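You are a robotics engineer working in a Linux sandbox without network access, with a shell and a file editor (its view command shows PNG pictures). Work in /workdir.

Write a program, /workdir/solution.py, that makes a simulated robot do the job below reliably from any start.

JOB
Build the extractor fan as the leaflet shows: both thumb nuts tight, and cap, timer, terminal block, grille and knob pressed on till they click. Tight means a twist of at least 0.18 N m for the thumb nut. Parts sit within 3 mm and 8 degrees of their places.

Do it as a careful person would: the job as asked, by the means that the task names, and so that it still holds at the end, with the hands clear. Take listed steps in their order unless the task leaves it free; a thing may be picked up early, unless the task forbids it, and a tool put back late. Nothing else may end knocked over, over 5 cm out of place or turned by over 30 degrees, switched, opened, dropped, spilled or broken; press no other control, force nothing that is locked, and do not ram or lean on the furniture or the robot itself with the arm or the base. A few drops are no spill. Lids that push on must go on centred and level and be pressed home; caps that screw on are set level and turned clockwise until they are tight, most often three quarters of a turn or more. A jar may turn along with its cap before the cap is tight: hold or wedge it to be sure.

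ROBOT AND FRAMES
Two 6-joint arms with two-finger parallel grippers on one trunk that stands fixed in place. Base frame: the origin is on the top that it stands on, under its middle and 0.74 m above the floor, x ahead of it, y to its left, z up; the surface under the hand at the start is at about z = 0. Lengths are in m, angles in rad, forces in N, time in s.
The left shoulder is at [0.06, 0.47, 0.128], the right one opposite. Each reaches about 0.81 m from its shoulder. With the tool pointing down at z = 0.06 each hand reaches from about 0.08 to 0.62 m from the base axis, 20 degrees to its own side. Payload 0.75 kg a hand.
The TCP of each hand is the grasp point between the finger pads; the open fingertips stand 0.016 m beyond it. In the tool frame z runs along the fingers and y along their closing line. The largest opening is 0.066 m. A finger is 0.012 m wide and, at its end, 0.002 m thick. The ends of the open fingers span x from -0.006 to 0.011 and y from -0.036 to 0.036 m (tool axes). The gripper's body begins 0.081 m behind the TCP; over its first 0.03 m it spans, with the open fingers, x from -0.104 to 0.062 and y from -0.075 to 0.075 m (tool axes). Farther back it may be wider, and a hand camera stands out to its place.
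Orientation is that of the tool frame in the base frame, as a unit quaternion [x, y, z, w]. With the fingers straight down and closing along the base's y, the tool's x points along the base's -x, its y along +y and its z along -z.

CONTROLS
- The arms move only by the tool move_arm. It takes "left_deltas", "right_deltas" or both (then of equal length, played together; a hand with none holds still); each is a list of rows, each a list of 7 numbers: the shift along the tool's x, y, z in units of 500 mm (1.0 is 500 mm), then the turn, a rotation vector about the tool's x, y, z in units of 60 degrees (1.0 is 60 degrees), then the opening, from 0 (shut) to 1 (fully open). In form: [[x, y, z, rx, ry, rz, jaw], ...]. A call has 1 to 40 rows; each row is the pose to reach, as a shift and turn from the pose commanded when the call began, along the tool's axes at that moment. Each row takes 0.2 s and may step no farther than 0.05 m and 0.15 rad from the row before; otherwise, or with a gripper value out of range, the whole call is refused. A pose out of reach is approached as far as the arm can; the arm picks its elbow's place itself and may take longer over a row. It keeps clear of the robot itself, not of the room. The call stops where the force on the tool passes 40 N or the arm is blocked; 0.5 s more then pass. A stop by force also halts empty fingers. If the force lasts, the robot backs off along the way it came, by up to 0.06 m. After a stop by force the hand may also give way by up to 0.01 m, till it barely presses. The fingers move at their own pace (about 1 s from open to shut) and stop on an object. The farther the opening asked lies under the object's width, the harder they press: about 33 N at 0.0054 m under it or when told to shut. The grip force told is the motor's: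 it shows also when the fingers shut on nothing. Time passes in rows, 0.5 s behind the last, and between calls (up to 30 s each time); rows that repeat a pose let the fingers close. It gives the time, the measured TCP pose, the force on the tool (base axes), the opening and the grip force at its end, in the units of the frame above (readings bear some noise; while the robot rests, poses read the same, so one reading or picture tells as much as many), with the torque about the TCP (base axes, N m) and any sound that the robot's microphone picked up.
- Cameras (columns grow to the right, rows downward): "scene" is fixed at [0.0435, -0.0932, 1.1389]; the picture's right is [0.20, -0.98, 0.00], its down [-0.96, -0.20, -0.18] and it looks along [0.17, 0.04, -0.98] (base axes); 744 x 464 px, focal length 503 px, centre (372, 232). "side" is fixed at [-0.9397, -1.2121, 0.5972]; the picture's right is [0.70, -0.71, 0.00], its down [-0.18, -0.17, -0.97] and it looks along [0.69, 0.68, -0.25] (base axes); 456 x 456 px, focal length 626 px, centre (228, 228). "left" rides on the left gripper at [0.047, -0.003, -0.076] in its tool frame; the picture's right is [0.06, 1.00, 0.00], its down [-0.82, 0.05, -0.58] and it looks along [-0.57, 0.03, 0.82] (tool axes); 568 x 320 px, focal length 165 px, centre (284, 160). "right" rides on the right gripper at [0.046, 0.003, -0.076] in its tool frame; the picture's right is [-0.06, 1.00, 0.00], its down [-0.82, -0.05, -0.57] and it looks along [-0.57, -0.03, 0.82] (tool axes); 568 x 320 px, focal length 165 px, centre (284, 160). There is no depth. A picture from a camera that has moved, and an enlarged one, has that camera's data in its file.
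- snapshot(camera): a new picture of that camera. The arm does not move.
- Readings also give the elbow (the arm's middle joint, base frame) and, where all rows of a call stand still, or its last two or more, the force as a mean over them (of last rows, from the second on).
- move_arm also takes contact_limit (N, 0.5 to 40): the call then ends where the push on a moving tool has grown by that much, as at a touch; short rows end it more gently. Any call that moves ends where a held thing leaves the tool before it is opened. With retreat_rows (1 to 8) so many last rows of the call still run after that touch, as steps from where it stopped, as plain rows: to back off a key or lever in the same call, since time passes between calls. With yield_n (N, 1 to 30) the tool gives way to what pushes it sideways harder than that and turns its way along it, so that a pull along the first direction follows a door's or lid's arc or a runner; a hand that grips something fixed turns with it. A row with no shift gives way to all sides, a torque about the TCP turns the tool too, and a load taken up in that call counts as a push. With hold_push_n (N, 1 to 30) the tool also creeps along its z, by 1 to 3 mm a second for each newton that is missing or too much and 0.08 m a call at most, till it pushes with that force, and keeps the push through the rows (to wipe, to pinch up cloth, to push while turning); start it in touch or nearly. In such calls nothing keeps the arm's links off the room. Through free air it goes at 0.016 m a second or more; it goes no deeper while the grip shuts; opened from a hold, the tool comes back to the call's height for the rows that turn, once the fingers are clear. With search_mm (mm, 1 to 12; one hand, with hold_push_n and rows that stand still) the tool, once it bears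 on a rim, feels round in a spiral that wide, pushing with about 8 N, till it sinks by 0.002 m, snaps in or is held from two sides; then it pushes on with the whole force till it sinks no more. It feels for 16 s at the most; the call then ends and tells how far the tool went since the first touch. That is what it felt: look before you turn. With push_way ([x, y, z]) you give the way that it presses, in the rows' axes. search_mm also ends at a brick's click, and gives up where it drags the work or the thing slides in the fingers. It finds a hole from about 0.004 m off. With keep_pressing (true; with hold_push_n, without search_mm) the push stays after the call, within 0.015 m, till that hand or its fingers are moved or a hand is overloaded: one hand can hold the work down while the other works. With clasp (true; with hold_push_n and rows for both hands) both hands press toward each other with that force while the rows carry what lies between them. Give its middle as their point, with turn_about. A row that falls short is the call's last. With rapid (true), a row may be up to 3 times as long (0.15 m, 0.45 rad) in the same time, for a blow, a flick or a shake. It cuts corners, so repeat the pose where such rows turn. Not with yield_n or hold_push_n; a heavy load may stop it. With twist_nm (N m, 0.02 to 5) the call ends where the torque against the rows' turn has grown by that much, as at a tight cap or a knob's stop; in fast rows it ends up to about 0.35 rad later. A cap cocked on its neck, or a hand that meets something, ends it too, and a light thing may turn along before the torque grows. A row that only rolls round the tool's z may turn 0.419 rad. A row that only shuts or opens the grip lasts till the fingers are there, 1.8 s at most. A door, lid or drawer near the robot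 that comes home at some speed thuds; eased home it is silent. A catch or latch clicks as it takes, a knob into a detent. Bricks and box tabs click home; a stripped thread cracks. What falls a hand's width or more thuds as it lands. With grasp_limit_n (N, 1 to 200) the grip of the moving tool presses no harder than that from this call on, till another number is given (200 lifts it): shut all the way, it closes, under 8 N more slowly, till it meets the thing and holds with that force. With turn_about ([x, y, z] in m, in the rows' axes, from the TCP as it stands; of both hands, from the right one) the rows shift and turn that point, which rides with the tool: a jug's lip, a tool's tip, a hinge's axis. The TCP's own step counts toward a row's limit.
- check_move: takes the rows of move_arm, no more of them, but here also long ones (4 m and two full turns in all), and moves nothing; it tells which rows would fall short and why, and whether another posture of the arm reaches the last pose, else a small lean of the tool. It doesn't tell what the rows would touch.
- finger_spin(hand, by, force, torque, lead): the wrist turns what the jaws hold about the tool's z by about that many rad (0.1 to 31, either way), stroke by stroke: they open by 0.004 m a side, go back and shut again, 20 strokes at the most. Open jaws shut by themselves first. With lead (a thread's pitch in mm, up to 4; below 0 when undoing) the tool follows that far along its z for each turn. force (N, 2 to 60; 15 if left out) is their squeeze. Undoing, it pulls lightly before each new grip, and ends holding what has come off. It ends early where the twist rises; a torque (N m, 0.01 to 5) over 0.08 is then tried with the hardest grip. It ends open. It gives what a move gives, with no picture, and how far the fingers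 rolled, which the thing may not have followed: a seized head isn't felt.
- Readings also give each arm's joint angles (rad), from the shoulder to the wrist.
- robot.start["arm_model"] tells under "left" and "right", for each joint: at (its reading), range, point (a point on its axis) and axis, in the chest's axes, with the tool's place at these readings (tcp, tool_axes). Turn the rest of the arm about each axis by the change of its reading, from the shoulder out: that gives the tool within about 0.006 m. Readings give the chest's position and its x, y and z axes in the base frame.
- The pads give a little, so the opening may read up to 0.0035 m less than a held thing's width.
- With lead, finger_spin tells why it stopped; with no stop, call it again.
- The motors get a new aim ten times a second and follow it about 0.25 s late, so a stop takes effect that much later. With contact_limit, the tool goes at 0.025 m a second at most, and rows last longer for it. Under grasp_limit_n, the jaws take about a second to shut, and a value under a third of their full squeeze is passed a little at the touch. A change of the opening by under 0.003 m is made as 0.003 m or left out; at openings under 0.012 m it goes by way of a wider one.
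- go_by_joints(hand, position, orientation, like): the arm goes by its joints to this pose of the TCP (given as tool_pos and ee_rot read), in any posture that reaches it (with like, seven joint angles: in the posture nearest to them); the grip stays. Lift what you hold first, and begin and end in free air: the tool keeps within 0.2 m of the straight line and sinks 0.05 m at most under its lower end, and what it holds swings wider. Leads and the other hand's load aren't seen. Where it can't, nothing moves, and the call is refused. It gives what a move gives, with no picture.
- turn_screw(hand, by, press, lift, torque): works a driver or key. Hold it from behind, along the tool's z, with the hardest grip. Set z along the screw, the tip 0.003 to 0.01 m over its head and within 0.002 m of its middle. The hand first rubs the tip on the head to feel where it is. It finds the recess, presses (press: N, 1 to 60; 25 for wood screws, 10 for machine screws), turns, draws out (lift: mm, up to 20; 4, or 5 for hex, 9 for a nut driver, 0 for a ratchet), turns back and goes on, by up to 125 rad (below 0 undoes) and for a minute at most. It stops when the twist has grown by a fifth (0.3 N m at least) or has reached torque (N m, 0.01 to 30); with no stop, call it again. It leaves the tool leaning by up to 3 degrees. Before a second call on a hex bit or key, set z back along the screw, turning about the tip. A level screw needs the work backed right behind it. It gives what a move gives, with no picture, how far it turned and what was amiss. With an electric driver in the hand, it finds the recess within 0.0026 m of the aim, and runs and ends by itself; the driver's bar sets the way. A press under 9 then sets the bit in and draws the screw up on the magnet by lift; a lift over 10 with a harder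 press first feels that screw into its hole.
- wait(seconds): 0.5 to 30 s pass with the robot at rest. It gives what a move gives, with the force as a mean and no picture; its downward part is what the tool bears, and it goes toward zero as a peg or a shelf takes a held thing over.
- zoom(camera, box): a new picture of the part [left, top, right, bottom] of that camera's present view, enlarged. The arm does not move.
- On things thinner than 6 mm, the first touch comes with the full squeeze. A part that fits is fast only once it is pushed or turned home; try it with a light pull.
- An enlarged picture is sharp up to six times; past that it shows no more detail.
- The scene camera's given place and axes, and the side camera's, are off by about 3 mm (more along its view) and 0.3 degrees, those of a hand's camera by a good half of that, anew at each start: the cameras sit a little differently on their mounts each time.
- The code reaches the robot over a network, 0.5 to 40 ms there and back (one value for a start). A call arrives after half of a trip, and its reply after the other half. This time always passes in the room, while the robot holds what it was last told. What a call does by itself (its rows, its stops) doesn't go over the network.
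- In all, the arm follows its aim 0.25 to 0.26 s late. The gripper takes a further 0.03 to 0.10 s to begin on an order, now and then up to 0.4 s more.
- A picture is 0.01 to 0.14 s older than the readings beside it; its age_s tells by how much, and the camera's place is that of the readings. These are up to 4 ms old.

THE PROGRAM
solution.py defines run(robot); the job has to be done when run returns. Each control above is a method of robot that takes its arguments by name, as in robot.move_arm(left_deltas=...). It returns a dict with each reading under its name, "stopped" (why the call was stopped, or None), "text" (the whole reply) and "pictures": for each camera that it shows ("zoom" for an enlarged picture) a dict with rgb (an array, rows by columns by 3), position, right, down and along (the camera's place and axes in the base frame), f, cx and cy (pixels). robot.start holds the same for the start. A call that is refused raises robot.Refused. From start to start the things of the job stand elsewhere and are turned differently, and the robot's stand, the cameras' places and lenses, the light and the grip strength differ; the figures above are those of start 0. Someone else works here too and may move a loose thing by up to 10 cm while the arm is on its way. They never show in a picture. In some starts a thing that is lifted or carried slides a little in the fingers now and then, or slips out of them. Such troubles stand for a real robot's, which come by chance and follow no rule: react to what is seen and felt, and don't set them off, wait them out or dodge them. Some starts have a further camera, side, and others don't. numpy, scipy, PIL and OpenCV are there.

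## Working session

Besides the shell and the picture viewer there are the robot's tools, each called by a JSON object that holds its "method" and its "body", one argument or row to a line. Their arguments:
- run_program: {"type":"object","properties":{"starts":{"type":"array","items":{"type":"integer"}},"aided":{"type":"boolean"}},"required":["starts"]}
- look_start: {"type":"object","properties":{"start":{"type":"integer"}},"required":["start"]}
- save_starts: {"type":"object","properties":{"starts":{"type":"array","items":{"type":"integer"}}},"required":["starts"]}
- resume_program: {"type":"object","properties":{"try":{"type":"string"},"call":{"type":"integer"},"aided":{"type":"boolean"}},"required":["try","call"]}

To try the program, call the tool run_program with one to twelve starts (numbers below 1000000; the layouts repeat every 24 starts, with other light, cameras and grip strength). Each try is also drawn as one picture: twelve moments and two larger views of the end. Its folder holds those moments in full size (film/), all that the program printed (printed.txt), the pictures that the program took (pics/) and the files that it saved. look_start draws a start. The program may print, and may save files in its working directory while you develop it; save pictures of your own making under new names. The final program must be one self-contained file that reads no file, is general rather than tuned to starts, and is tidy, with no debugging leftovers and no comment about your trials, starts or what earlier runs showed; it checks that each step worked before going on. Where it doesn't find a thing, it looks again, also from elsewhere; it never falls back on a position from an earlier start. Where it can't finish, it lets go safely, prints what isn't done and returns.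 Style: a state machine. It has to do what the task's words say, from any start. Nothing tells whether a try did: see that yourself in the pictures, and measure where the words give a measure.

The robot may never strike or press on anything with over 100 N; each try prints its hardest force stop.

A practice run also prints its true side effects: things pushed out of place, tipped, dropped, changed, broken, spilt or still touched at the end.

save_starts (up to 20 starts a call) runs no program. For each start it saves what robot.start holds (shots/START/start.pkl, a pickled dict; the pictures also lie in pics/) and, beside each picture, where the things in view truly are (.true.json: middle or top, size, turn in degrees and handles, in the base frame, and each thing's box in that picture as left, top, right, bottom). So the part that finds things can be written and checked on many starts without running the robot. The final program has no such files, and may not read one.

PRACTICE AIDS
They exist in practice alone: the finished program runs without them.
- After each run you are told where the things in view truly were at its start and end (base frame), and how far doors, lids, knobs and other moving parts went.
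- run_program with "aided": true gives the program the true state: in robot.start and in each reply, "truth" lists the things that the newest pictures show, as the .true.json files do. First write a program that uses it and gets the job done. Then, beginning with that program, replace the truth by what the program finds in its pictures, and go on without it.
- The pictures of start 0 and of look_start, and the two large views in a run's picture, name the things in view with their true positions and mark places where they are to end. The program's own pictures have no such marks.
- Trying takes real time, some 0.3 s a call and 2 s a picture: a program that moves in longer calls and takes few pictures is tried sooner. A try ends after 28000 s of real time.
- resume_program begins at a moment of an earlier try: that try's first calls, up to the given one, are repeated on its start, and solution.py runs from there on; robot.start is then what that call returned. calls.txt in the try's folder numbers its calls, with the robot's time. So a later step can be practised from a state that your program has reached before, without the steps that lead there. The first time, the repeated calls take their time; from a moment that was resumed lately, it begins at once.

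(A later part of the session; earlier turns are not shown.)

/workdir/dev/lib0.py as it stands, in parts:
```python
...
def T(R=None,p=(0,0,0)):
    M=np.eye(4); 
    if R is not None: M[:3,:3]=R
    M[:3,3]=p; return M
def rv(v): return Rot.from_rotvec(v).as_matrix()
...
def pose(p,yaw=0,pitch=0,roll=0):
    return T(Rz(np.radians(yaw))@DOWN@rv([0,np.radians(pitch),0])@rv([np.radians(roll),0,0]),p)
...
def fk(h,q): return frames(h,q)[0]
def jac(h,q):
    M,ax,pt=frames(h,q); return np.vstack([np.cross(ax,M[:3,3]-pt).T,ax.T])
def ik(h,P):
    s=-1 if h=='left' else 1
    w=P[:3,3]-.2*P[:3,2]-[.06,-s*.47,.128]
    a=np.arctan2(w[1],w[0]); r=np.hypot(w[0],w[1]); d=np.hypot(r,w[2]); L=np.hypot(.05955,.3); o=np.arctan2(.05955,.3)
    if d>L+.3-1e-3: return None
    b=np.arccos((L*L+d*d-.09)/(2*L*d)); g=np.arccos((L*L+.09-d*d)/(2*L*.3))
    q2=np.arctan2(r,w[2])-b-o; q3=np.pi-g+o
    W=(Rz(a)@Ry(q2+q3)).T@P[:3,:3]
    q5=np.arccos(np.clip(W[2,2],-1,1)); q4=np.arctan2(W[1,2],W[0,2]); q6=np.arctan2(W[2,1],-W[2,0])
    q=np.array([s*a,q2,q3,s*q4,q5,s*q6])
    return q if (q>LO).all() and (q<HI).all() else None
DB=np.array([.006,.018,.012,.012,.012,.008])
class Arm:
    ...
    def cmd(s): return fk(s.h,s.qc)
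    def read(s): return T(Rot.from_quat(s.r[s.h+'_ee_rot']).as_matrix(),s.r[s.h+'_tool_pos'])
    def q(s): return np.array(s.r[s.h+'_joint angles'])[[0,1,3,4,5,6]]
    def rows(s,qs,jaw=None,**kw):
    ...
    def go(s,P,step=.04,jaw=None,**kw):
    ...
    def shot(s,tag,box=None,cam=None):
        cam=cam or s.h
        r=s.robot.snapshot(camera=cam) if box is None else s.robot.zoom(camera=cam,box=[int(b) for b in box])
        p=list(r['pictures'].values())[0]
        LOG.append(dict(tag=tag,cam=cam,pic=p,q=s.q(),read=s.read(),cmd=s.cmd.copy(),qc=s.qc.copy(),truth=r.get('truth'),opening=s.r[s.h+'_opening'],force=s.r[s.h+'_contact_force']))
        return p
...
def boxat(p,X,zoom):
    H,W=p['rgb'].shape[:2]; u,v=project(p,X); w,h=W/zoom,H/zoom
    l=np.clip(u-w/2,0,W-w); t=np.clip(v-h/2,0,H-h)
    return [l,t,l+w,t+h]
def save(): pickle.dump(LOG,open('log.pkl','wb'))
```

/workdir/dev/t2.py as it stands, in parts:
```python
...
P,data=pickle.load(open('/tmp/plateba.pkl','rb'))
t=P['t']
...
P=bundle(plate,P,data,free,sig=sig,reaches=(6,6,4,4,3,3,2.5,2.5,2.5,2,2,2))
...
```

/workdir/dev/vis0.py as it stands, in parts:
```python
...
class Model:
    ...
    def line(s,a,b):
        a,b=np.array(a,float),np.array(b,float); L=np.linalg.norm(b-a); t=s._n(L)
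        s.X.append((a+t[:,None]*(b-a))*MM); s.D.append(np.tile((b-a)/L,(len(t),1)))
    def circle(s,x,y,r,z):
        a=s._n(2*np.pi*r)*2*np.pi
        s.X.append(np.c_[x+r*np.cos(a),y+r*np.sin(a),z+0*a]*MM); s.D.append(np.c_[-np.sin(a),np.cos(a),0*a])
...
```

```bash
cd /workdir; cat dev/vis0.py; cat dev/geo.py; cat dev/ba.py; cat dev/mont.py
```

```text
import numpy as np, cv2
from scipy.spatial.transform import Rotation as Rot
from lib0 import T,Rz,rv
MM=1e-3
inv=np.linalg.inv
def apply(M,X): return np.asarray(X)@M[:3,:3].T+M[:3,3]
def moved(M,d):
    """M shifted by d[:3] and turned by d[3:] about its origin (world axes)."""
    return T(rv(d[3:])@M[:3,:3],M[:3,3]+d[:3])
def between(A,B):
    return np.r_[B[:3,3]-A[:3,3],Rot.from_matrix(B[:3,:3]@A[:3,:3].T).as_rotvec()]
class View:
    def __init__(s,p,pose=None):
        s.rgb=p['rgb']; s.f,s.cx,s.cy=p['f'],p['cx'],p['cy']
        s.told=T(Rot.from_matrix(np.array([p['right'],p['down'],p['along']]).T).as_matrix(),p['position'])
        s.pose=s.told if pose is None else pose
        s.h,s.w=s.rgb.shape[:2]; s.free=np.ones((s.h,s.w),np.uint8); s._b={}
    def blurred(s,sig):
        if sig not in s._b: s._b[sig]=cv2.GaussianBlur(s.rgb.astype('f4'),(0,0),sig)
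        return s._b[sig]
    def project(s,X):
        c=apply(inv(s.pose),X); z=np.maximum(c[...,2:],1e-3)
        return s.f*c[...,:2]/z+[s.cx,s.cy]
    def rays(s,uv):
        uv=np.asarray(uv,float)
        return np.concatenate([(uv-[s.cx,s.cy])/s.f,np.ones_like(uv[...,:1])],-1)@s.pose[:3,:3].T
    def at_height(s,uv,z):
        d=s.rays(uv); o=s.pose[:3,3]
        return o+d*(z-o[2])/d[...,2:]
    def sample(s,im,uv):
        m=(uv.reshape(len(uv),-1,2)-.5).astype('f4')
        return cv2.remap(im,m,None,cv2.INTER_LINEAR,borderMode=cv2.BORDER_REPLICATE).reshape(uv.shape[:-1]+im.shape[2:])
    def usable(s,uv):
        i=np.floor(uv).astype(int); ok=(i[:,0]>2)&(i[:,0]<s.w-3)&(i[:,1]>2)&(i[:,1]<s.h-3)
        ok[ok]=s.free[i[ok,1],i[ok,0]]>0
        return ok
NAN=(np.nan,)*3
class Model:
    counts=None
    def __init__(s,pitch=1.):
        s.boxes=[]; s.cones=[]; s.X=[]; s.D=[]; s.pitch=pitch; s.ns=[]
    def _n(s,length):
        n=max(2,int(length/s.pitch)) if Model.counts is None else Model.counts[len(s.ns)]
        s.ns.append(n); return (np.arange(n)+.5)/n
    def line(s,a,b):
        a,b=np.array(a,float),np.array(b,float); L=np.linalg.norm(b-a); t=s._n(L)
        s.X.append((a+t[:,None]*(b-a))*MM); s.D.append(np.tile((b-a)/L,(len(t),1)))
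    def circle(s,x,y,r,z):
        a=s._n(2*np.pi*r)*2*np.pi
        s.X.append(np.c_[x+r*np.cos(a),y+r*np.sin(a),z+0*a]*MM); s.D.append(np.c_[-np.sin(a),np.cos(a),0*a])
    def box(s,x,y,dx,dy,z0,z1,col,yaw=0,edges='tvb'):
        R=Rz(yaw); s.boxes.append([x*MM,y*MM,(z0+z1)/2*MM,dx/2*MM,dy/2*MM,(z1-z0)/2*MM,np.cos(yaw),np.sin(yaw),*col])
        c=[R@[a*dx/2,b*dy/2,0]+[x,y,0] for a,b in((1,1),(-1,1),(-1,-1),(1,-1))]
        for k in range(4):
            if 't' in edges or 'l' in edges and k%2==(dx<dy): s.line(c[k]+[0,0,z1],c[k-3]+[0,0,z1])
            if 'b' in edges: s.line(c[k]+[0,0,z0],c[k-3]+[0,0,z0])
            if 'v' in edges: s.line(c[k]+[0,0,z0],c[k]+[0,0,z1])
        return s
    def lathe(s,x,y,prof,col,edges=True,skip=()):
        """prof: (r, z[, colour from here on]) from the outer foot up and inward"""
        for k,(a,b) in enumerate(zip(prof,prof[1:])):
            if len(a)>2: col=a[2]
            s.cones.append([x*MM,y*MM,a[0]*MM,a[1]*MM,b[0]*MM,b[1]*MM,float(edges),*col])
        if edges:
            for k,a in enumerate(prof):
                if a[0]>0 and k not in skip: s.circle(x,y,a[0],a[1])
        return s
    def done(s):
        s.B=np.array(s.boxes).reshape(-1,11); s.C=np.array(s.cones).reshape(-1,10)
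        s.P=np.vstack(s.X) if s.X else np.zeros((0,3)); s.Tn=np.vstack(s.D) if s.X else np.zeros((0,3))
        return s
    def outline(s,eye):
        X=[s.P]; D=[s.Tn]
        for x,y,r0,z0,r1,z1,e in s.C[:,:7]:
            if not e or z1-z0<2*MM: continue
            k=(r1-r0)/(z1-z0); rho=np.hypot(eye[0]-x,eye[1]-y); c=(r0+k*(eye[2]-z0))/rho
            if abs(c)>.98: continue
            t=(np.arange(12)+.5)/12
            for sg in(-1,1):
                a=np.arctan2(eye[1]-y,eye[0]-x)+sg*np.arccos(c); r=r0+t*(r1-r0)
                X.append(np.c_[x+r*np.cos(a),y+r*np.sin(a),z0+t*(z1-z0)]); D.append(np.tile([k*np.cos(a),k*np.sin(a),1],(12,1)))
        return np.vstack(X),np.vstack(D)
    def cast(s,o,d):
        """nearest hit of rays o + t d: t, normal, colour"""
        n=len(d); best=np.full(n,np.inf); N=np.zeros((n,3)); col=np.full((n,3),np.nan); idx=np.arange(n)
        with np.errstate(divide='ignore',invalid='ignore'):
            if len(s.B):
                B=s.B; c,sn=B[:,6],B[:,7]; r=o-B[:,:3]
                oo=[c*r[:,0]+sn*r[:,1],c*r[:,1]-sn*r[:,0],r[:,2]]
                dd=[c*d[:,:1]+sn*d[:,1:2],c*d[:,1:2]-sn*d[:,:1],d[:,2:]+0*c]
                mid=np.array([-a/b for a,b in zip(oo,dd)]); ext=B[:,3:6].T[:,None]/np.abs(dd)
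                near=mid-ext; t=near.max(0); t[~((t<(mid+ext).min(0))&(t>0))]=np.inf
                j=t.argmin(1); best=t[idx,j]; ax=near[:,idx,j].argmax(0)
                e=np.eye(3)[ax]*-np.sign(np.array(dd)[ax,idx,j])[:,None]
                N=np.c_[c[j]*e[:,0]-sn[j]*e[:,1],sn[j]*e[:,0]+c[j]*e[:,1],e[:,2]]; col=B[j,8:].copy()
            if len(s.C):
                x,y,r0,z0,r1,z1=s.C[:,:6].T; ox,oy=o[0]-x,o[1]-y; dx,dy,dz=d[:,:1],d[:,1:2],d[:,2:]
                flat=np.abs(z1-z0)<1e-7; k=np.where(flat,0,(r1-r0)/(z1-z0)); ro=r0+k*(o[2]-z0)
                a=dx*dx+dy*dy-(k*dz)**2; b=ox*dx+oy*dy-ro*k*dz; cc=ox*ox+oy*oy-ro*ro
                t=np.where(flat,(z0-o[2])/dz,(-b-np.sign(z1-z0)*np.sqrt(b*b-a*cc))/a)
                px,py=ox+t*dx,oy+t*dy; r=np.hypot(px,py); z=o[2]+t*dz
                ok=np.where(flat,(r-r0)*(r-r1)<=0,(z-z0)*(z-z1)<=0)&(t>0); t=np.where(ok,t,np.inf)
                j=t.argmin(1); tj=t[idx,j]; w=tj<best; L=np.hypot(r1-r0,z1-z0); nr=((z1-z0)/L)[j]/r[idx,j]
                N[w]=np.c_[px[idx,j]*nr,py[idx,j]*nr,((r0-r1)/L)[j]][w]; col[w]=s.C[j,7:][w]; best=np.minimum(best,tj)
        col[np.isinf(best)]=np.nan
        return best,N,col
def edges(view,model,M,hide=(),limit=900):
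    """visible edge points: index, points, tangents, expected step (nan: any)"""
    o=apply(inv(M),view.pose[:3,3]); X,D=model.outline(o)
    W=apply(M,X); uv=view.project(W); depth=(W-view.pose[:3,3])@view.pose[:3,2]
    i=np.flatnonzero(view.usable(uv)&(depth>.01))
    if len(i)>2*limit: i=i[np.linspace(0,len(i)-1,2*limit).astype(int)]
    if not len(i): return i,X[i],D[i],X[i]
    uv,depth=uv[i],depth[i]
    t=view.project(apply(M,X[i]+1e-4*D[i]))-uv; L=np.linalg.norm(t,axis=1); t/=L[:,None]+1e-12; n=t[:,::-1]*[1,-1]
    rays=view.rays(np.vstack([uv+1.2*n,uv-1.2*n]))
    d,N,col=model.cast(o,rays@M[:3,:3]); up=N@M[2,:3]
    col=(col*(.55+.45*np.clip(up,-.3,1))[:,None]).reshape(2,-1,3); d=d.reshape(2,-1)
    tol=.5*MM+8*depth/view.f
    ok=(np.abs(d.min(0)-depth)<tol)&(L>.25*1e-4*view.f/depth)
    step=col[0]-col[1]; size=np.linalg.norm(step,axis=1); N=N.reshape(2,-1,3)
    with np.errstate(invalid='ignore'): jump=~(np.abs(d[0]-d[1])<2*tol)
    weak=size<12
    ok&=~weak|jump
    step[weak]=np.nan
    for other,Mo in hide:
        ok&=~(other.cast(apply(inv(Mo),view.pose[:3,3]),view.rays(np.vstack([uv+3*n,uv-3*n]))@Mo[:3,:3])[0].reshape(2,-1).min(0)<depth)
    with np.errstate(invalid='ignore',divide='ignore'): step=step/size[:,None]
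    return i[ok],X[i][ok],D[i][ok],step[ok]
def image_normals(view,M,X,D):
    uv=view.project(apply(M,X)); t=view.project(apply(M,X+1e-4*D))-uv; t/=np.linalg.norm(t,axis=1)[:,None]
    return uv,t,t[:,::-1]*[1,-1]
def response(g,level,step):
    known=~np.isnan(step[:,0]); sh=(-1,)+(1,)*(g.ndim-2)
    r=np.where(known.reshape(sh),(g*np.nan_to_num(step).reshape(sh+(3,))).sum(-1),.8*np.linalg.norm(g,axis=-1))
    return np.maximum(r,0)/(level+60)
def match(view,M,X,D,step,reach):
    uv,t,n=image_normals(view,M,X,D)
    h=max(1,round(reach/6))*1.; k=int(np.ceil(reach/h))+2; s=np.arange(-k,k+1)*h
    im=view.blurred(.7*h)
    prof=sum(view.sample(im,uv[:,None]+s[:,None]*n[:,None]+a*t[:,None]) for a in(-2,0,2))/3
    r=response(prof[:,2:]-prof[:,:-2],prof[:,1:-1].mean(-1),step); s=s[1:-1]
    peak=(r[:,1:-1]>r[:,:-2])&(r[:,1:-1]>=r[:,2:])
    val=np.where(peak,r[:,1:-1]/(r[:,1:-1]+.15)*np.exp(-.5*(s[1:-1]/reach)**2*1.5),0)
    j=val.argmax(1)+1; i=np.arange(len(j)); a,b,c=r[i,j-1],r[i,j],r[i,j+1]
    off=s[j]+h*np.clip(.5*(a-c)/np.minimum(a-2*b+c,-1e-9),-.5,.5)
    w=np.where(val.max(1)>0,b*b/(b*b+.06**2),0)
    return uv+off[:,None]*n,n,w
def jacobian(view,M,X,n):
    W=apply(M,X); c=apply(inv(view.pose),W)
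    g=np.c_[n,-(n*c[:,:2]).sum(1)/c[:,2]]*(view.f/c[:,2:])@view.pose[:3,:3].T
    return np.c_[g,np.cross(W-M[:3,3],g)]
def fit(views,model,M,sigma,reaches=(10,6,4,2.5,2.5),hide=(),prior=None):
    prior=M if prior is None else prior; Li=np.diag(1/np.square(sigma)); last=None
    for reach in reaches:
        if last is None or np.abs(between(last,M)*[1,1,1,.05,.05,.05]).max()>1*MM:
            E=[edges(v,model,M,hide) for v in views]; last=M
        obs=[(v,e,*match(v,M,*e[1:],reach)) for v,e in zip(views,E) if len(e[0])]
        if not obs: return M,0,None,[]
        for it in range(4):
            J=np.vstack([jacobian(v,M,e[1],n) for v,e,p,n,w in obs])
            r=np.concatenate([((p-v.project(apply(M,e[1])))*n).sum(1) for v,e,p,n,w in obs])
            w=np.concatenate([o[4] for o in obs]); ww=w/(1+(r/(reach*(.6 if it<1 else .35)))**2)**2
            ww2=ww*min(1,60/max(ww.sum(),1))/max(1,reach/4)**2
            H=J.T@(J*ww2[:,None])+Li
            M=moved(M,np.linalg.solve(H,J.T@(ww2*r)+Li@between(M,prior)))
    return M,ww.mean(),inv(H),obs
def shift_search(view,model,M,reach,hide=(),cell=None):
    """best picture shift of the model: (score, du, dv)"""
    i,X,D,step=edges(view,model,M,hide,200)
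    if len(i)<10: return 0,np.zeros(2)
    uv,t,n=image_normals(view,M,X,D)
    cell=cell or max(1.5,reach/16); im=view.blurred(round(.7*cell,1)); a=np.arange(-int(reach/cell),int(reach/cell)+1)*cell
    S=np.stack(np.meshgrid(a,a),-1).reshape(-1,2); P=uv[:,None]+S
    p,q=view.sample(im,P+cell*n[:,None]),view.sample(im,P-cell*n[:,None])
    r=response(p-q,(p+q).mean(-1)/2,step); sc=(r/(r+.12)).mean(0)
    return sc.max(),S[sc.argmax()]
def turn_view(view,M,shift):
    """M turned about the camera so that it moves by shift in the picture"""
    c=view.project(M[:3,3]); c=np.clip(c,0,[view.w,view.h]); a,b=view.rays(c),view.rays(c+shift); w=np.cross(a,b)/np.linalg.norm(a)/np.linalg.norm(b)
    R=rv(w); o=view.pose[:3,3]
    return T(R,o-R@o)@M
def draw(view,model,M,obs=None,scale=2,hide=()):
    im=cv2.resize(view.rgb,None,fx=scale,fy=scale,interpolation=cv2.INTER_CUBIC)
    im[cv2.resize(view.free,None,fx=scale,fy=scale)==0]//=2
    i,X,D,step=edges(view,model,M,hide,3000)
    for (u,v),k in zip(view.project(apply(M,X))*scale,np.isnan(step[:,0])):
        cv2.circle(im,(int(u*16-8),int(v*16-8)),10,(0,255,255) if k else (255,0,255),-1,cv2.LINE_AA,4)
    return im
from vis0 import *
GREY=(165,165,162); FLOOR=(135,135,132); BLUE=(45,95,200); ORANGE=(225,115,35); BLACK=(55,55,55); WHITE=(240,238,228); STEEL=NAN
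PP=dict(t=4,ax=-24,ri=21.7,ro=25,rh=10,sr=55,dr=.8,sw=2.5,sh=42,a0=-8,da=19.4,px=82,py=62,pr=6.5,ph=64,st=3,
        sx=67,ty=44,tw=27.5,tl=41.5,th=14,wt=3,cx=67,cy=-1,ci=11.7,co=14.5,ch=18,bx=67,by=-33,bw=25.5,bl=17.5,bh=14,ry=74.5,rx=94.5,rw=3,rlh=12,rl1=120,rl2=90,lx=8,ly=-57,lw=54,ll=22,lh=4.3)
def plate(p=PP):
    g=type('G',(),p); m=Model(2.)
    m.box(0,0,g.W,g.L,g.z0,g.t,FLOOR)
    m.lathe(g.ax,0,[(g.ro,g.t),(g.ro,g.rh),(g.ri,g.rh),(g.ri,g.t)],GREY)
    for k in range(15):
        a=np.radians(g.a0+g.da*(k+.5))
        A,B=[np.array([np.cos(b),np.sin(b)])*(g.sr+g.dr*j) for j in(k,k+1) for b in [np.radians(g.a0+g.da*j)]]
        m.box(g.ax+(A+B)[0]/2,(A+B)[1]/2,np.linalg.norm(B-A)+.4,g.sw,g.t,g.sh,GREY,np.arctan2(*(B-A)[::-1]),'l')
    for s in(1,-1):
        m.lathe(s*g.px,-s*g.py,[(g.pr,g.t),(g.pr,g.ph),(g.st,g.ph,STEEL),(g.st,g.top-1),(2,g.top),(0,g.top)],GREY,skip=(2,3))
        m.box(0,s*g.ry,g.rl1,g.rw,g.t,g.rlh,GREY); m.box(s*g.rx,0,g.rw,g.rl2,g.t,g.rlh,GREY)
        for x,y,w,l,h,c in((g.sx,g.ty,g.tw,g.tl,g.th,BLUE),(g.bx,g.by,g.bw,g.bl,g.bh,ORANGE)):
            m.box(x+s*(w+g.wt)/2,y,g.wt,l+2*g.wt,g.t,h,c); m.box(x,y+s*(l+g.wt)/2,w+2*g.wt,g.wt,g.t,h,c)
    m.lathe(g.cx,g.cy,[(g.co,g.t),(g.co,g.ch),(g.ci,g.ch),(g.ci,g.t)],BLACK)
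    m.box(g.lx,g.ly,g.lw,g.ll,g.t,g.lh,(70,70,70),edges='t')
    return m.done()
def finger_mask(v,tool,opening):
    for s in(1,-1):
        y=opening/2
        pts=[(x,s*(y+dy),z) for x,dy,z in[(.009,-.001,.017),(-.009,-.001,.017),(.009,.005,.017),(-.009,.005,.017),(.027,-.001,-.04),(-.027,-.001,-.04),(.027,.03,-.035),(-.027,.03,-.035)]]
        cv2.fillConvexPoly(v.free,cv2.convexHull(v.project(apply(tool,pts)).astype('i4')),0)
        pts=[(x,s*(y+dy),z) for x,dy,z in[(.027,0,-.04),(-.03,0,-.04),(.027,.1,-.04),(-.03,.1,-.04),(.027,0,-.055),(-.03,0,-.07),(.027,.1,-.055),(-.03,.1,-.07)]]
        cv2.fillConvexPoly(v.free,cv2.convexHull(v.project(apply(tool,pts)).astype('i4')),0)
from vis0 import *
def bundle(build,P,data,free,reaches=(10,10,8,6,6,4,4,3,2.5,2.5),sig=lambda d:[.02]*3+[.1]*3,psig=3.):
    """data: list of [views, M, ...]"""
    P=dict(P); P0=dict(P); M0=[d[1].copy() for d in data]
    for reach in reaches:
        Model.counts=None; m=build(P); Model.counts=m.ns
        ms=[build({**P,k:P[k]+.01}) for k in free]; Model.counts=None
        H=np.eye(len(free))/psig**2; g=np.array([P0[k]-P[k] for k in free])/psig**2; keep=[]; tot=[]
        for d,Mp in zip(data,M0):
            vs,M=d[:2]; Js=[];Ks=[];rs=[];ws=[]
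            for v in vs:
                i,X,D,step=edges(v,m,M,limit=1500)
                if not len(i): continue
                p,n,w=match(v,M,X,D,step,reach); uv=v.project(apply(M,X)); r=((p-uv)*n).sum(1)
                o=apply(inv(M),v.pose[:3,3]); n0=len(m.outline(o)[0])
                K=[]
                for mk in ms:
                    Xk=mk.outline(o)[0]
                    K.append(((v.project(apply(M,Xk[i]))-uv)*n).sum(1)/.01 if len(Xk)==n0 else 0*r)
                Js.append(jacobian(v,M,X,n)); Ks.append(np.array(K).T); rs.append(r); ws.append(w/(1+(r/(reach*.45))**2)**2)
            J,K,r,w=np.vstack(Js),np.vstack(Ks),np.concatenate(rs),np.concatenate(ws); tot.append(w.mean()); w=w*.2
            Li=np.diag(1/np.square(sig(d))); A=inv(J.T@(J*w[:,None])+Li); B=J.T@(K*w[:,None]); b=J.T@(w*r)+Li@between(M,Mp)
            H+=K.T@(K*w[:,None])-B.T@A@B; g+=K.T@(w*r)-B.T@A@b; keep.append((A,B,b))
        dp=np.linalg.solve(H,g)
        for k,x in zip(free,dp): P[k]+=x
        for d,(A,B,b) in zip(data,keep): d[1]=moved(d[1],A@(b-B@dp))
    print('score',np.round(tot,2))
    print(', '.join(f'{k}={P[k]:.2f}({s:.2f})' for k,s in zip(free,np.sqrt(np.diag(inv(H))))))
    return P
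import sys,pickle,numpy as np
from PIL import Image,ImageDraw
def mont(ims,path,cols=3,labels=None):
    h=max(i.shape[0] for i in ims); w=max(i.shape[1] for i in ims)
    rows=(len(ims)+cols-1)//cols
    M=Image.new('RGB',(w*cols,h*rows)); d=ImageDraw.Draw(M)
    for k,i in enumerate(ims):
        M.paste(Image.fromarray(i),((k%cols)*w,(k//cols)*h))
        if labels: d.text(((k%cols)*w+3,(k//cols)*h+3),str(labels[k]),fill=(255,0,255))
    M.save(path)
if __name__=='__main__':
    L=pickle.load(open(sys.argv[1],'rb'))
    idx=eval(sys.argv[2]); 
    mont([L[i]['pic']['rgb'] for i in idx],sys.argv[3],int(sys.argv[4]) if len(sys.argv)>4 else 3,[f"{i} {L[i]['tag']}" for i in idx])
```

View /workdir/start0/pics/000_scene.png

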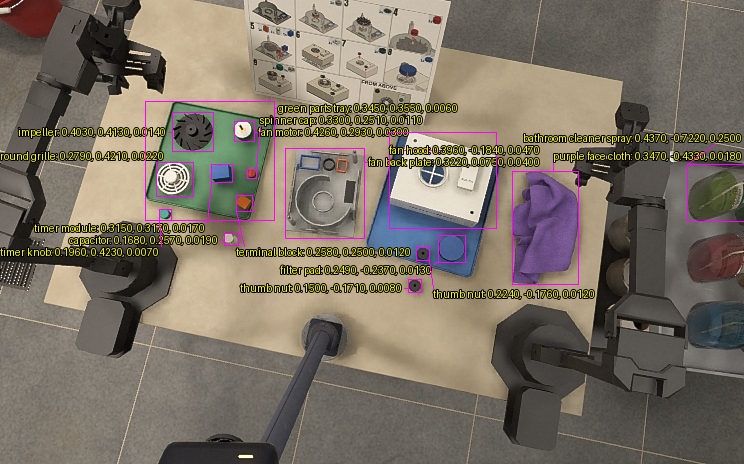

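```bash
cd /workdir; cat > dev/e2.py <<'EOF'
CALLS=[]
def rec(A,tag):
    CALLS.append(dict(h=A.h,tag=tag,qc=A.qc.copy(),q=A.q(),read=A.read(),F=np.r_[A.r[A.h+'_contact_force'],A.r[A.h+'_torque']],t=A.r['t']))
def run(robot):
    try: main(robot)
    finally: save(); pickle.dump(CALLS,open('calls.pkl','wb'))
def main(robot):
    rng=np.random.default_rng(1)
    L=Arm(robot,'left'); R=Arm(robot,'right')
    tr={t['name']:np.array(t['centre']) for t in robot.start['truth']}
    sc=robot.start['pictures']['scene']
    c=tr['fan back plate']
    L.shot('scene plate',boxat(sc,c,3.5),'scene')
    for A in (L,R):
        home=A.cmd
        A.go(pose([.3,.25 if A is L else -.2,.25],-30 if A is L else 30))
        n=0
        while n<(36 if A is L else 24):
            yaw=rng.uniform(-180,180); pitch=rng.uniform(-20,20)*(n%2); roll=rng.uniform(-20,20)*(n%2)
            z=rng.uniform(.14,.24); P=pose([0,0,z],yaw,pitch,roll)
            d=P[:3,:3]@[-.25+rng.uniform(-.3,.3),rng.uniform(-.5,.5),1]; cam=P[:3,:3]@[.047,0,-.076]+[0,0,z]
            hit=cam+d*(-cam[2]/d[2]); P[:2,3]=c[:2]-hit[:2]
            q=ik(A.h,P)
            if q is None or P[0,3]>.42 or P[0,3]<.2 or abs(q[5])>2.8 or q[4]<.5: continue
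            n+=1
            A.go(P); rec(A,'go')
            if n%3:
                amp=np.array([.012,.028,-.02,.02,.02,.02])
                A.rows([q+amp*(-1)**(k//(n%3))*(1-k/20) for k in range(20)]+[q]); rec(A,'dither%d'%(n%3))
            else: A.rows([q]*2); rec(A,'still')
            p=A.shot('plate'); A.shot('platez',boxat(p,c-[0,0,.03],1.8))
        A.go(pose([.3,.25 if A is L else -.2,.25],-30 if A is L else 30)); A.go(home)
EOF
cat dev/lib0.py dev/e2.py > solution.py; cat dev/t2.py
```

```text
from geo import *
from ba import *
import pickle
from mont import mont
P,data=pickle.load(open('/tmp/plateba.pkl','rb'))
t=P['t']
for k in P:
    if k in('rh','sh','ph','th','ch','bh','rlh','lh'): P[k]=(P[k]-t)*.991+4
    elif k not in('a0','da'): P[k]*=.991
P.update(t=4,px=82,py=62,sx=66,bx=66,cx=66,ax=-24,W=199,L=159,z0=1,top=80,a0=-10,da=18,dr=1,sr=52.5,lh=4.2)
for d in data: d[1]=d[1]@T(None,[0,0,(t-4)*MM])
free=[k for k in P if k not in('t','sx','bx','cx','ax')]
sig=lambda d:[.02]*3+([.1]*3 if d[2]!='scene' else [.005,.005,.1])
P=bundle(plate,P,data,free,sig=sig,reaches=(6,6,4,4,3,3,2.5,2.5,2.5,2,2,2))
pickle.dump((P,data),open('/tmp/plateba2.pkl','wb'))
m=plate(P)
mont([draw(d[0][0],m,d[1],scale=3)[:960] for d in [data[i] for i in (4,6)]],'/tmp/a.png',1)
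```

{"method": "run_program", "body": {
  "starts": [0,3,6,14],
  "aided": true
}}

```text
start 0: the program ran to its end; ended at 437 s after 263 calls; force stops 0; side effects: none; picture: runs/007_start0/film.png
truly, at the start (base frame, m): fan back plate middle [0.322, 0.075, 0.04], turned 5.0 degrees; fan motor middle [0.426, 0.293, 0.03], turned 31.0 degrees; impeller middle [0.403, 0.413, 0.014], turned -90.0 degrees; capacitor middle [0.168, 0.257, 0.019], turned 132.0 degrees; fan hood middle [0.396, -0.184, 0.047], turned -95.0 degrees; filter pad middle [0.249, -0.237, 0.013], turned -95.0 degrees; spinner cap middle [0.33, 0.251, 0.011], turned 60.0 degrees; timer module middle [0.315, 0.317, 0.017], turned -70.0 degrees; terminal block middle [0.258, 0.25, 0.012], turned -20.0 degrees; thumb nut middle [0.15, -0.171, 0.008], turned 99.0 degrees; thumb nut middle [0.224, -0.176, 0.012], turned -31.0 degrees; round grille middle [0.279, 0.421, 0.022], turned -90.0 degrees; timer knob middle [0.196, 0.423, 0.007], turned 125.0 degrees; purple face cloth middle [0.347, -0.433, 0.018], its own corners [[0.353, -0.424, 0.003], [0.462, -0.379, 0.003], [0.301, -0.505, 0.003], [0.203, -0.389, 0.004]], 34% lying open; bathroom cleaner spray middle [0.437, -0.722, 0.25], turned -8.0 degrees; green parts tray middle [0.345, 0.355, 0.006], turned -90.0 degrees
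truly, at the end (base frame, m): fan back plate middle [0.322, 0.075, 0.04], turned 5.0 degrees; fan motor middle [0.426, 0.293, 0.03], turned 31.0 degrees; impeller middle [0.403, 0.413, 0.014], turned -90.0 degrees; capacitor middle [0.168, 0.257, 0.019], turned 132.0 degrees; fan hood middle [0.396, -0.184, 0.047], turned -95.0 degrees; filter pad middle [0.249, -0.237, 0.013], turned -95.0 degrees; spinner cap middle [0.33, 0.251, 0.011], turned 60.0 degrees; timer module middle [0.315, 0.317, 0.017], turned -70.0 degrees; terminal block middle [0.258, 0.25, 0.012], turned -20.0 degrees; thumb nut middle [0.15, -0.171, 0.008], turned 99.0 degrees; thumb nut middle [0.224, -0.176, 0.012], turned -31.0 degrees; round grille middle [0.279, 0.421, 0.022], turned -90.0 degrees; timer knob middle [0.196, 0.423, 0.007], turned 125.0 degrees; purple face cloth middle [0.347, -0.433, 0.018], its own corners [[0.353, -0.424, 0.003], [0.462, -0.379, 0.003], [0.301, -0.505, 0.003], [0.203, -0.389, 0.004]], 34% lying open; bathroom cleaner spray middle [0.437, -0.722, 0.25], turned -8.0 degrees; green parts tray middle [0.345, 0.355, 0.006], turned -90.0 degrees

start 3: the program ran to its end; ended at 422 s after 260 calls; force stops 0; side effects: none; picture: runs/007_start3/film.png
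truly, at the start (base frame, m): fan back plate middle [0.264, 0.093, 0.04], turned -156.0 degrees; fan motor middle [0.414, 0.3, 0.03], turned -94.0 degrees; impeller middle [0.406, 0.434, 0.014], turned -94.0 degrees; capacitor middle [0.168, 0.351, 0.019], turned 52.0 degrees; fan hood middle [0.409, -0.171, 0.047], turned -90.0 degrees; filter pad middle [0.267, -0.236, 0.013], turned -90.0 degrees; spinner cap middle [0.363, 0.354, 0.011], turned -94.0 degrees; timer module middle [0.305, 0.303, 0.017], turned -68.0 degrees; terminal block middle [0.169, 0.284, 0.008], turned -37.0 degrees; thumb nut middle [0.179, -0.072, 0.008], turned -89.0 degrees; thumb nut middle [0.189, -0.149, 0.008], turned -49.0 degrees; round grille middle [0.283, 0.45, 0.022], turned -94.0 degrees; timer knob middle [0.313, 0.362, 0.011], turned -94.0 degrees; purple face cloth middle [0.347, -0.433, 0.018], its own corners [[0.353, -0.424, 0.003], [0.462, -0.379, 0.003], [0.301, -0.505, 0.003], [0.203, -0.389, 0.004]], 34% lying open; bathroom cleaner spray middle [0.437, -0.722, 0.25], turned -8.0 degrees; sanitiser spray middle [0.308, -0.731, 0.25], turned -5.0 degrees
truly, at the end (base frame, m): fan back plate middle [0.264, 0.093, 0.04], turned -156.0 degrees; fan motor middle [0.414, 0.3, 0.03], turned -94.0 degrees; impeller middle [0.406, 0.434, 0.014], turned -94.0 degrees; capacitor middle [0.168, 0.351, 0.019], turned 52.0 degrees; fan hood middle [0.409, -0.171, 0.047], turned -90.0 degrees; filter pad middle [0.267, -0.236, 0.013], turned -90.0 degrees; spinner cap middle [0.363, 0.354, 0.011], turned -94.0 degrees; timer module middle [0.305, 0.303, 0.017], turned -68.0 degrees; terminal block middle [0.169, 0.284, 0.008], turned -37.0 degrees; thumb nut middle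 [0.179, -0.072, 0.008], turned -89.0 degrees; thumb nut middle [0.189, -0.149, 0.008], turned -49.0 degrees; round grille middle [0.283, 0.45, 0.022], turned -94.0 degrees; timer knob middle [0.313, 0.362, 0.011], turned -94.0 degrees; purple face cloth middle [0.347, -0.433, 0.018], its own corners [[0.353, -0.424, 0.003], [0.462, -0.379, 0.003], [0.301, -0.505, 0.003], [0.203, -0.389, 0.004]], 34% lying open; bathroom cleaner spray middle [0.437, -0.722, 0.25], turned -8.0 degrees; sanitiser spray middle [0.308, -0.731, 0.25], turned -5.0 degrees

start 6: the program ran to its end; ended at 443 s after 266 calls; force stops 0; side effects: none; picture: runs/007_start6/film.png
truly, at the start (base frame, m): fan back plate middle [0.357, 0.142, 0.04], turned 19.0 degrees; fan motor middle [0.42, 0.33, 0.03], turned -90.0 degrees; impeller middle [0.418, 0.48, 0.014], turned -125.0 degrees; capacitor middle [0.265, 0.32, 0.023], turned -90.0 degrees; fan hood middle [0.408, -0.116, 0.047], turned -87.0 degrees; filter pad middle [0.27, -0.19, 0.013], turned -87.0 degrees; spinner cap middle [0.364, 0.353, 0.011], turned 0.0 degrees; timer module middle [0.313, 0.334, 0.017], turned -18.0 degrees; terminal block middle [0.169, 0.376, 0.008], turned 24.0 degrees; thumb nut middle [0.187, -0.153, 0.008], turned -41.0 degrees; thumb nut middle [0.165, -0.038, 0.008], turned -161.0 degrees; round grille middle [0.279, 0.471, 0.022], turned -90.0 degrees; timer knob middle [0.315, 0.385, 0.011], turned -90.0 degrees; bathroom cleaner spray middle [0.437, -0.672, 0.25], turned -8.0 degrees; purple face cloth middle [0.347, -0.383, 0.018], its own corners [[0.353, -0.374, 0.003], [0.462, -0.329, 0.003], [0.301, -0.455, 0.003], [0.203, -0.339, 0.004]], 34% lying open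; sanitiser spray middle [0.308, -0.681, 0.25], turned -5.0 degrees
truly, at the end (base frame, m): fan back plate middle [0.357, 0.142, 0.04], turned 19.0 degrees; fan motor middle [0.42, 0.33, 0.03], turned -90.0 degrees; impeller middle [0.418, 0.48, 0.014], turned -125.0 degrees; capacitor middle [0.265, 0.32, 0.023], turned -90.0 degrees; fan hood middle [0.408, -0.116, 0.047], turned -87.0 degrees; filter pad middle [0.27, -0.19, 0.013], turned -87.0 degrees; spinner cap middle [0.364, 0.353, 0.011], turned 0.0 degrees; timer module middle [0.313, 0.334, 0.017], turned -18.0 degrees; terminal block middle [0.169, 0.376, 0.008], turned 24.0 degrees; thumb nut middle [0.187, -0.153, 0.008], turned -41.0 degrees; thumb nut middle [0.165, -0.038, 0.008], turned -161.0 degrees; round grille middle [0.279, 0.471, 0.022], turned -90.0 degrees; timer knob middle [0.315, 0.385, 0.011], turned -90.0 degrees; bathroom cleaner spray middle [0.437, -0.672, 0.25], turned -8.0 degrees; purple face cloth middle [0.347, -0.383, 0.018], its own corners [[0.353, -0.374, 0.003], [0.462, -0.329, 0.003], [0.301, -0.455, 0.003], [0.203, -0.339, 0.004]], 34% lying open; sanitiser spray middle [0.308, -0.681, 0.25], turned -5.0 degrees

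start 14: the program ran to its end; ended at 445 s after 264 calls; force stops 0; side effects: none; picture: runs/007_start14/film.png
truly, at the start (base frame, m): fan back plate middle [0.299, 0.087, 0.04], turned 94.0 degrees; fan motor middle [0.431, 0.288, 0.03], turned -89.0 degrees; impeller middle [0.412, 0.421, 0.014], turned -89.0 degrees; capacitor middle [0.276, 0.277, 0.023], turned -89.0 degrees; fan hood middle [0.408, -0.173, 0.047], turned -89.0 degrees; filter pad middle [0.268, -0.241, 0.013], turned -89.0 degrees; spinner cap middle [0.426, 0.348, 0.011], turned 171.0 degrees; timer module middle [0.351, 0.278, 0.02], turned -89.0 degrees; terminal block middle [0.26, 0.316, 0.012], turned 42.0 degrees; thumb nut middle [0.296, -0.082, 0.012], turned -84.0 degrees; thumb nut middle [0.187, -0.067, 0.008], turned 102.0 degrees; round grille middle [0.288, 0.428, 0.022], turned -89.0 degrees; timer knob middle [0.32, 0.355, 0.011], turned 90.0 degrees; purple face cloth middle [0.347, -0.433, 0.018], its own corners [[0.353, -0.424, 0.003], [0.462, -0.379, 0.003], [0.301, -0.505, 0.003], [0.203, -0.389, 0.004]], 34% lying open; bathroom cleaner spray middle [0.437, -0.722, 0.25], turned -8.0 degrees; green parts tray middle [0.355, 0.363, 0.006], turned -89.0 degrees
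truly, at the end (base frame, m): fan back plate middle [0.299, 0.087, 0.04], turned 94.0 degrees; fan motor middle [0.431, 0.288, 0.03], turned -89.0 degrees; impeller middle [0.412, 0.421, 0.014], turned -89.0 degrees; capacitor middle [0.276, 0.277, 0.023], turned -89.0 degrees; fan hood middle [0.408, -0.173, 0.047], turned -89.0 degrees; filter pad middle [0.268, -0.241, 0.013], turned -89.0 degrees; spinner cap middle [0.426, 0.348, 0.011], turned 171.0 degrees; timer module middle [0.351, 0.278, 0.02], turned -89.0 degrees; terminal block middle [0.26, 0.316, 0.012], turned 42.0 degrees; thumb nut middle [0.296, -0.082, 0.012], turned -84.0 degrees; thumb nut middle [0.187, -0.067, 0.008], turned 102.0 degrees; round grille middle [0.288, 0.428, 0.022], turned -89.0 degrees; timer knob middle [0.32, 0.355, 0.011], turned 90.0 degrees; purple face cloth middle [0.347, -0.433, 0.018], its own corners [[0.353, -0.424, 0.003], [0.462, -0.379, 0.003], [0.301, -0.505, 0.003], [0.203, -0.389, 0.004]], 34% lying open; bathroom cleaner spray middle [0.437, -0.722, 0.25], turned -8.0 degrees; green parts tray middle [0.355, 0.363, 0.006], turned -89.0 degrees
```

```bash
cd /workdir/dev; cat > t3.py <<'EOF'
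from lib0 import *
for s in (0,3,6,14):
    C=pickle.load(open(f'../runs/007_start{s}/calls.pkl','rb'))
    for h in('left','right'):
        for tag in('go','still','dither1','dither2'):
            cs=[c for c in C if c['h']==h and c['tag']==tag]
            e=np.array([ik(h,c['read'])-c['qc'] for c in cs])*1e3
            d=np.array([c['read'][:3,3]-fk(h,c['qc'])[:3,3] for c in cs])*1e3
            print(s,h,tag.ljust(8),'mean',e.mean(0).round(1),'sd',e.std(0).round(1),' pos',d.mean(0).round(1),d.std(0).round(1))
EOF
python3 t3.py
```

```text
0 left go       mean [  2.5  12.8  -1.1 -13.5   3.    3.2] sd [ 3.5 12.4 10.2  4.1  6.7  7.5]  pos [ 1.6  0.5 -5.4] [1.7 2.1 3.7]
0 left still    mean [  1.9  15.7  -3.1 -14.8   4.1   4.7] sd [ 4.2 10.7  6.8  3.3  3.3  6.7]  pos [ 2.3  0.4 -6.1] [1.1 2.4 3.7]
0 left dither1  mean [  2.4  14.1  -1.6 -13.4   2.7   2. ] sd [2.4 5.5 9.7 2.2 5.1 4.3]  pos [ 1.3  0.7 -6.1] [0.9 1.  1.7]
0 left dither2  mean [  1.1  16.3  -4.9 -12.8   5.1   0.5] sd [ 1.  11.   9.6  1.7  4.9  5.3]  pos [ 1.6  0.9 -6.5] [0.7 1.  3.7]
0 right go       mean [  3.4  21.1  -0.8 -17.6   3.8   2.2] sd [ 2.4 14.  12.1  5.   8.2  5.5]  pos [  1.6  -0.5 -10.6] [1.3 1.2 5.4]
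0 right still    mean [  3.8  27.8  -4.4 -17.7   5.7   4.3] sd [ 2.2 10.1  5.8  4.7  4.6  4.9]  pos [  1.6   0.1 -12.8] [1.1 1.1 4.6]
0 right dither1  mean [  2.8  18.4   4.8 -16.1   0.3   1. ] sd [1.9 6.1 5.1 2.3 2.5 4.3]  pos [  1.7  -0.6 -11. ] [0.5 1.2 2.9]
0 right dither2  mean [  1.3  21.8   1.3 -16.3   1.8   0.5] sd [ 1.7  4.5 10.9  1.5  5.9  2.4]  pos [  2.4  -0.9 -12.3] [0.5 1.  2.8]
3 left go       mean [  2.   11.7  -2.6 -10.9   3.1   3.9] sd [ 3.  12.6 10.6  3.3  6.1  5.6]  pos [ 1.6  0.1 -4.1] [1.6 2.2 4. ]
3 left still    mean [  1.3  11.8  -3.1 -10.7   1.9   2.8] sd [ 2.9 11.3  8.1  2.   3.2  4.5]  pos [ 2.  -0.1 -3.6] [1.5 1.9 2.6]
3 left dither1  mean [  2.4  14.5  -3.8 -12.    5.    2.8] sd [ 1.2  6.4 11.7  1.5  7.4  3. ]  pos [ 1.4  0.3 -5.3] [0.6 0.6 2. ]
3 left dither2  mean [  1.8  11.8  -1.  -10.6   3.3   3. ] sd [1.4 5.1 5.3 1.7 3.2 3.8]  pos [ 1.3  0.6 -4.9] [0.6 0.9 1.7]
3 right go       mean [  3.6  16.4   4.6 -16.6  -0.5   0.3] sd [ 2.9 16.1 14.5  4.4  8.1  5.2]  pos [  1.2  -0.4 -10.1] [1.5 1.9 6.1]
3 right still    mean [  3.6  11.9   3.7 -16.1  -0.7   1.7] sd [ 2.7 12.5  8.4  2.2  4.3  5.1]  pos [ 1.1 -0.3 -7.7] [0.8 1.5 5.3]
3 right dither1  mean [  3.4  20.8   1.6 -17.9   1.2   1.8] sd [1.1 3.1 4.4 1.  2.3 4.2]  pos [  1.6  -0.5 -11.6] [0.5 0.8 2.6]
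3 right dither2  mean [  3.8  20.7  -1.9 -18.2   2.8   1.6] sd [1.8 6.2 9.1 1.9 5.3 4.8]  pos [  1.5  -0.2 -10.4] [0.8 0.7 2.9]
6 left go       mean [ 3.4 11.8 -1.3 -8.4  1.7  2.8] sd [ 3.2 12.5 10.6  4.6  4.8  5. ]  pos [ 0.8 -0.3 -4.4] [2.  2.1 3.7]
6 left still    mean [ 2.1 11.5 -0.6 -7.7  1.6  1.4] sd [ 3.1 10.6  7.2  4.3  2.7  4.4]  pos [ 1.1  0.1 -4.4] [1.8 1.7 3.6]
6 left dither1  mean [ 4.  15.  -4.3 -9.7  3.6  1.7] sd [1.4 3.5 5.1 2.5 3.6 2.1]  pos [ 0.8 -0.7 -5.3] [0.8 0.7 2. ]
6 left dither2  mean [ 3.7 12.6 -4.1 -8.7  3.9  3.4] sd [1.9 3.2 5.2 1.7 4.5 3.9]  pos [ 0.6 -0.3 -4.2] [0.7 0.7 1.1]Traceback (most recent call last):
  File "/workdir/dev/t3.py", line 7, in <module>
    e=np.array([ik(h,c['read'])-c['qc'] for c in cs])*1e3
                ~~~~~~~~~~~~~~~^~~~~~~~
TypeError: unsupported operand type(s) for -: 'NoneType' and 'float'
```

```bash
cd /workdir/dev; sed -i 's/return q if (q>LO).all() and (q<HI).all() else None/return q if not check or (q>LO).all() and (q<HI).all() else None/; s/^def ik(h,P):/def ik(h,P,check=True):/' lib0.py; cat > t3.py <<'EOF'
from lib0 import *
from scipy.optimize import least_squares
import matplotlib; matplotlib.use('Agg'); import matplotlib.pyplot as plt
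fig,ax=plt.subplots(4,6,figsize=(18,10))
for k,(s,h) in enumerate(((0,'left'),(0,'right'),(3,'left'),(14,'left'))):
    C=[c for c in pickle.load(open(f'../runs/007_start{s}/calls.pkl','rb')) if c['h']==h]
    st=pickle.load(open(f'../shots/{s}/start.pkl','rb'))
    p0=np.array(st[h+'_tool_pos']); 
    q=np.array([ik(h,c['read'],False) for c in C]); tau=np.array([jac(h,a).T@c['F'] for a,c in zip(q,C)])
    def qc(g):
        G=T(None,p0+g[:3])@T(rv(g[3:]))@T(None,-p0)
        return np.array([ik(h,G@fk(h,c['qc']),False) for c in C])
    def res(x):
        e=q-qc(x[:6]); return ((e*x[6:12]-tau)/[.3,.3,.2,.05,.05,.03]).ravel()
    o=least_squares(res,np.r_[np.zeros(6),[100,200,200,50,30,10]],loss='soft_l1')
    print(s,h,p0,st[h+'_ee_rot'],'G',o.x[:6],'K',o.x[6:].round(1),np.std(res(o.x).reshape(-1,6),0))
    e=q-qc(o.x[:6])
    for j in range(6):
        for tag,col in(('go','r'),('still','m'),('dither1','g'),('dither2','b')):
            i=[c['tag']==tag for c in C]; ax[k,j].plot(e[i,j]*1e3,tau[i,j],col+'.')
plt.tight_layout(); plt.savefig('/tmp/a.png',dpi=80)
EOF
python3 t3.py
```

```text
Traceback (most recent call last):
  File "/workdir/dev/t3.py", line 3, in <module>
    import matplotlib; matplotlib.use('Agg'); import matplotlib.pyplot as plt
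    ^^^^^^^^^^^^^^^^^
ModuleNotFoundError: No module named 'matplotlib'
```

```bash
cd /workdir/dev; cat > plt.py <<'EOF'
import numpy as np, cv2
COL=dict(r=(0,0,255),g=(0,160,0),b=(255,0,0),m=(255,0,255),k=(0,0,0),c=(200,200,0),y=(0,170,220))
def grid(panels,cols,path,w=260,h=200):
    """panels: list of (title,[(x,y,style)])"""
    rows=(len(panels)+cols-1)//cols; im=np.full((rows*h,cols*w,3),255,np.uint8)
    for k,(t,ser) in enumerate(panels):
        ox,oy=(k%cols)*w,(k//cols)*h
        X=np.concatenate([np.ravel(s[0]) for s in ser]); Y=np.concatenate([np.ravel(s[1]) for s in ser])
        x0,x1,y0,y1=X.min(),X.max()+1e-9,Y.min(),Y.max()+1e-9
        f=lambda x,y:(int(ox+10+(x-x0)/(x1-x0)*(w-20)),int(oy+h-18-(y-y0)/(y1-y0)*(h-40)))
        cv2.rectangle(im,f(x0,y0),f(x1,y1),(200,200,200))
        if x0<0<x1: cv2.line(im,f(0,y0),f(0,y1),(200,200,200))
        if y0<0<y1: cv2.line(im,f(x0,0),f(x1,0),(200,200,200))
        for x,y,st in ser:
            p=[f(a,b) for a,b in zip(x,y)]
            for a in p: cv2.circle(im,a,2,COL[st[0]],-1)
            if '-' in st: cv2.polylines(im,[np.array(p)],False,COL[st[0]])
        cv2.putText(im,f'{t} y {y0:.3g}..{y1:.3g}',(ox+8,oy+15),0,.4,(0,0,0)); cv2.putText(im,f'x {x0:.3g}..{x1:.3g}',(ox+8,oy+h-5),0,.4,(0,0,0))
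    cv2.imwrite(path,im)
EOF
python3 - <<'EOF'
import re
s=open('t3.py').read()
s=s.replace("import matplotlib; matplotlib.use('Agg'); import matplotlib.pyplot as plt\nfig,ax=plt.subplots(4,6,figsize=(18,10))","from plt import grid\nPN=[]")
s=s[:s.index("    for j in range(6):")]+"""    for j in range(6):
        PN.append((f'{s}{h[0]} j{j}',[(e[i,j]*1e3,tau[i,j],col) for tag,col in(('go','r'),('still','m'),('dither1','g'),('dither2','b')) for i in [[c['tag']==tag for c in C]]]))
grid(PN,6,'/tmp/a.png')
"""
open('t3.py','w').write(s)
EOF
python3 t3.py
```

```text
Traceback (most recent call last):
  File "/workdir/dev/t3.py", line 15, in <module>
    o=least_squares(res,np.r_[np.zeros(6),[100,200,200,50,30,10]],loss='soft_l1')
  File "/workdir/dev/t3.py", line 14, in res
    e=q-qc(x[:6]); return ((e*x[6:12]-tau)/[.3,.3,.2,.05,.05,.03]).ravel()
        ~~^^^^^^^
  File "/workdir/dev/t3.py", line 12, in qc
    return np.array([ik(h,G@fk(h,c['qc']),False) for c in C])
           ~~~~~~~~^^^^^^^^^^^^^^^^^^^^^^^^^^^^^^^^^^^^^^^^^^
ValueError: setting an array element with a sequence. The requested array has an inhomogeneous shape after 1 dimensions. The detected shape was (72,) + inhomogeneous part.
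```

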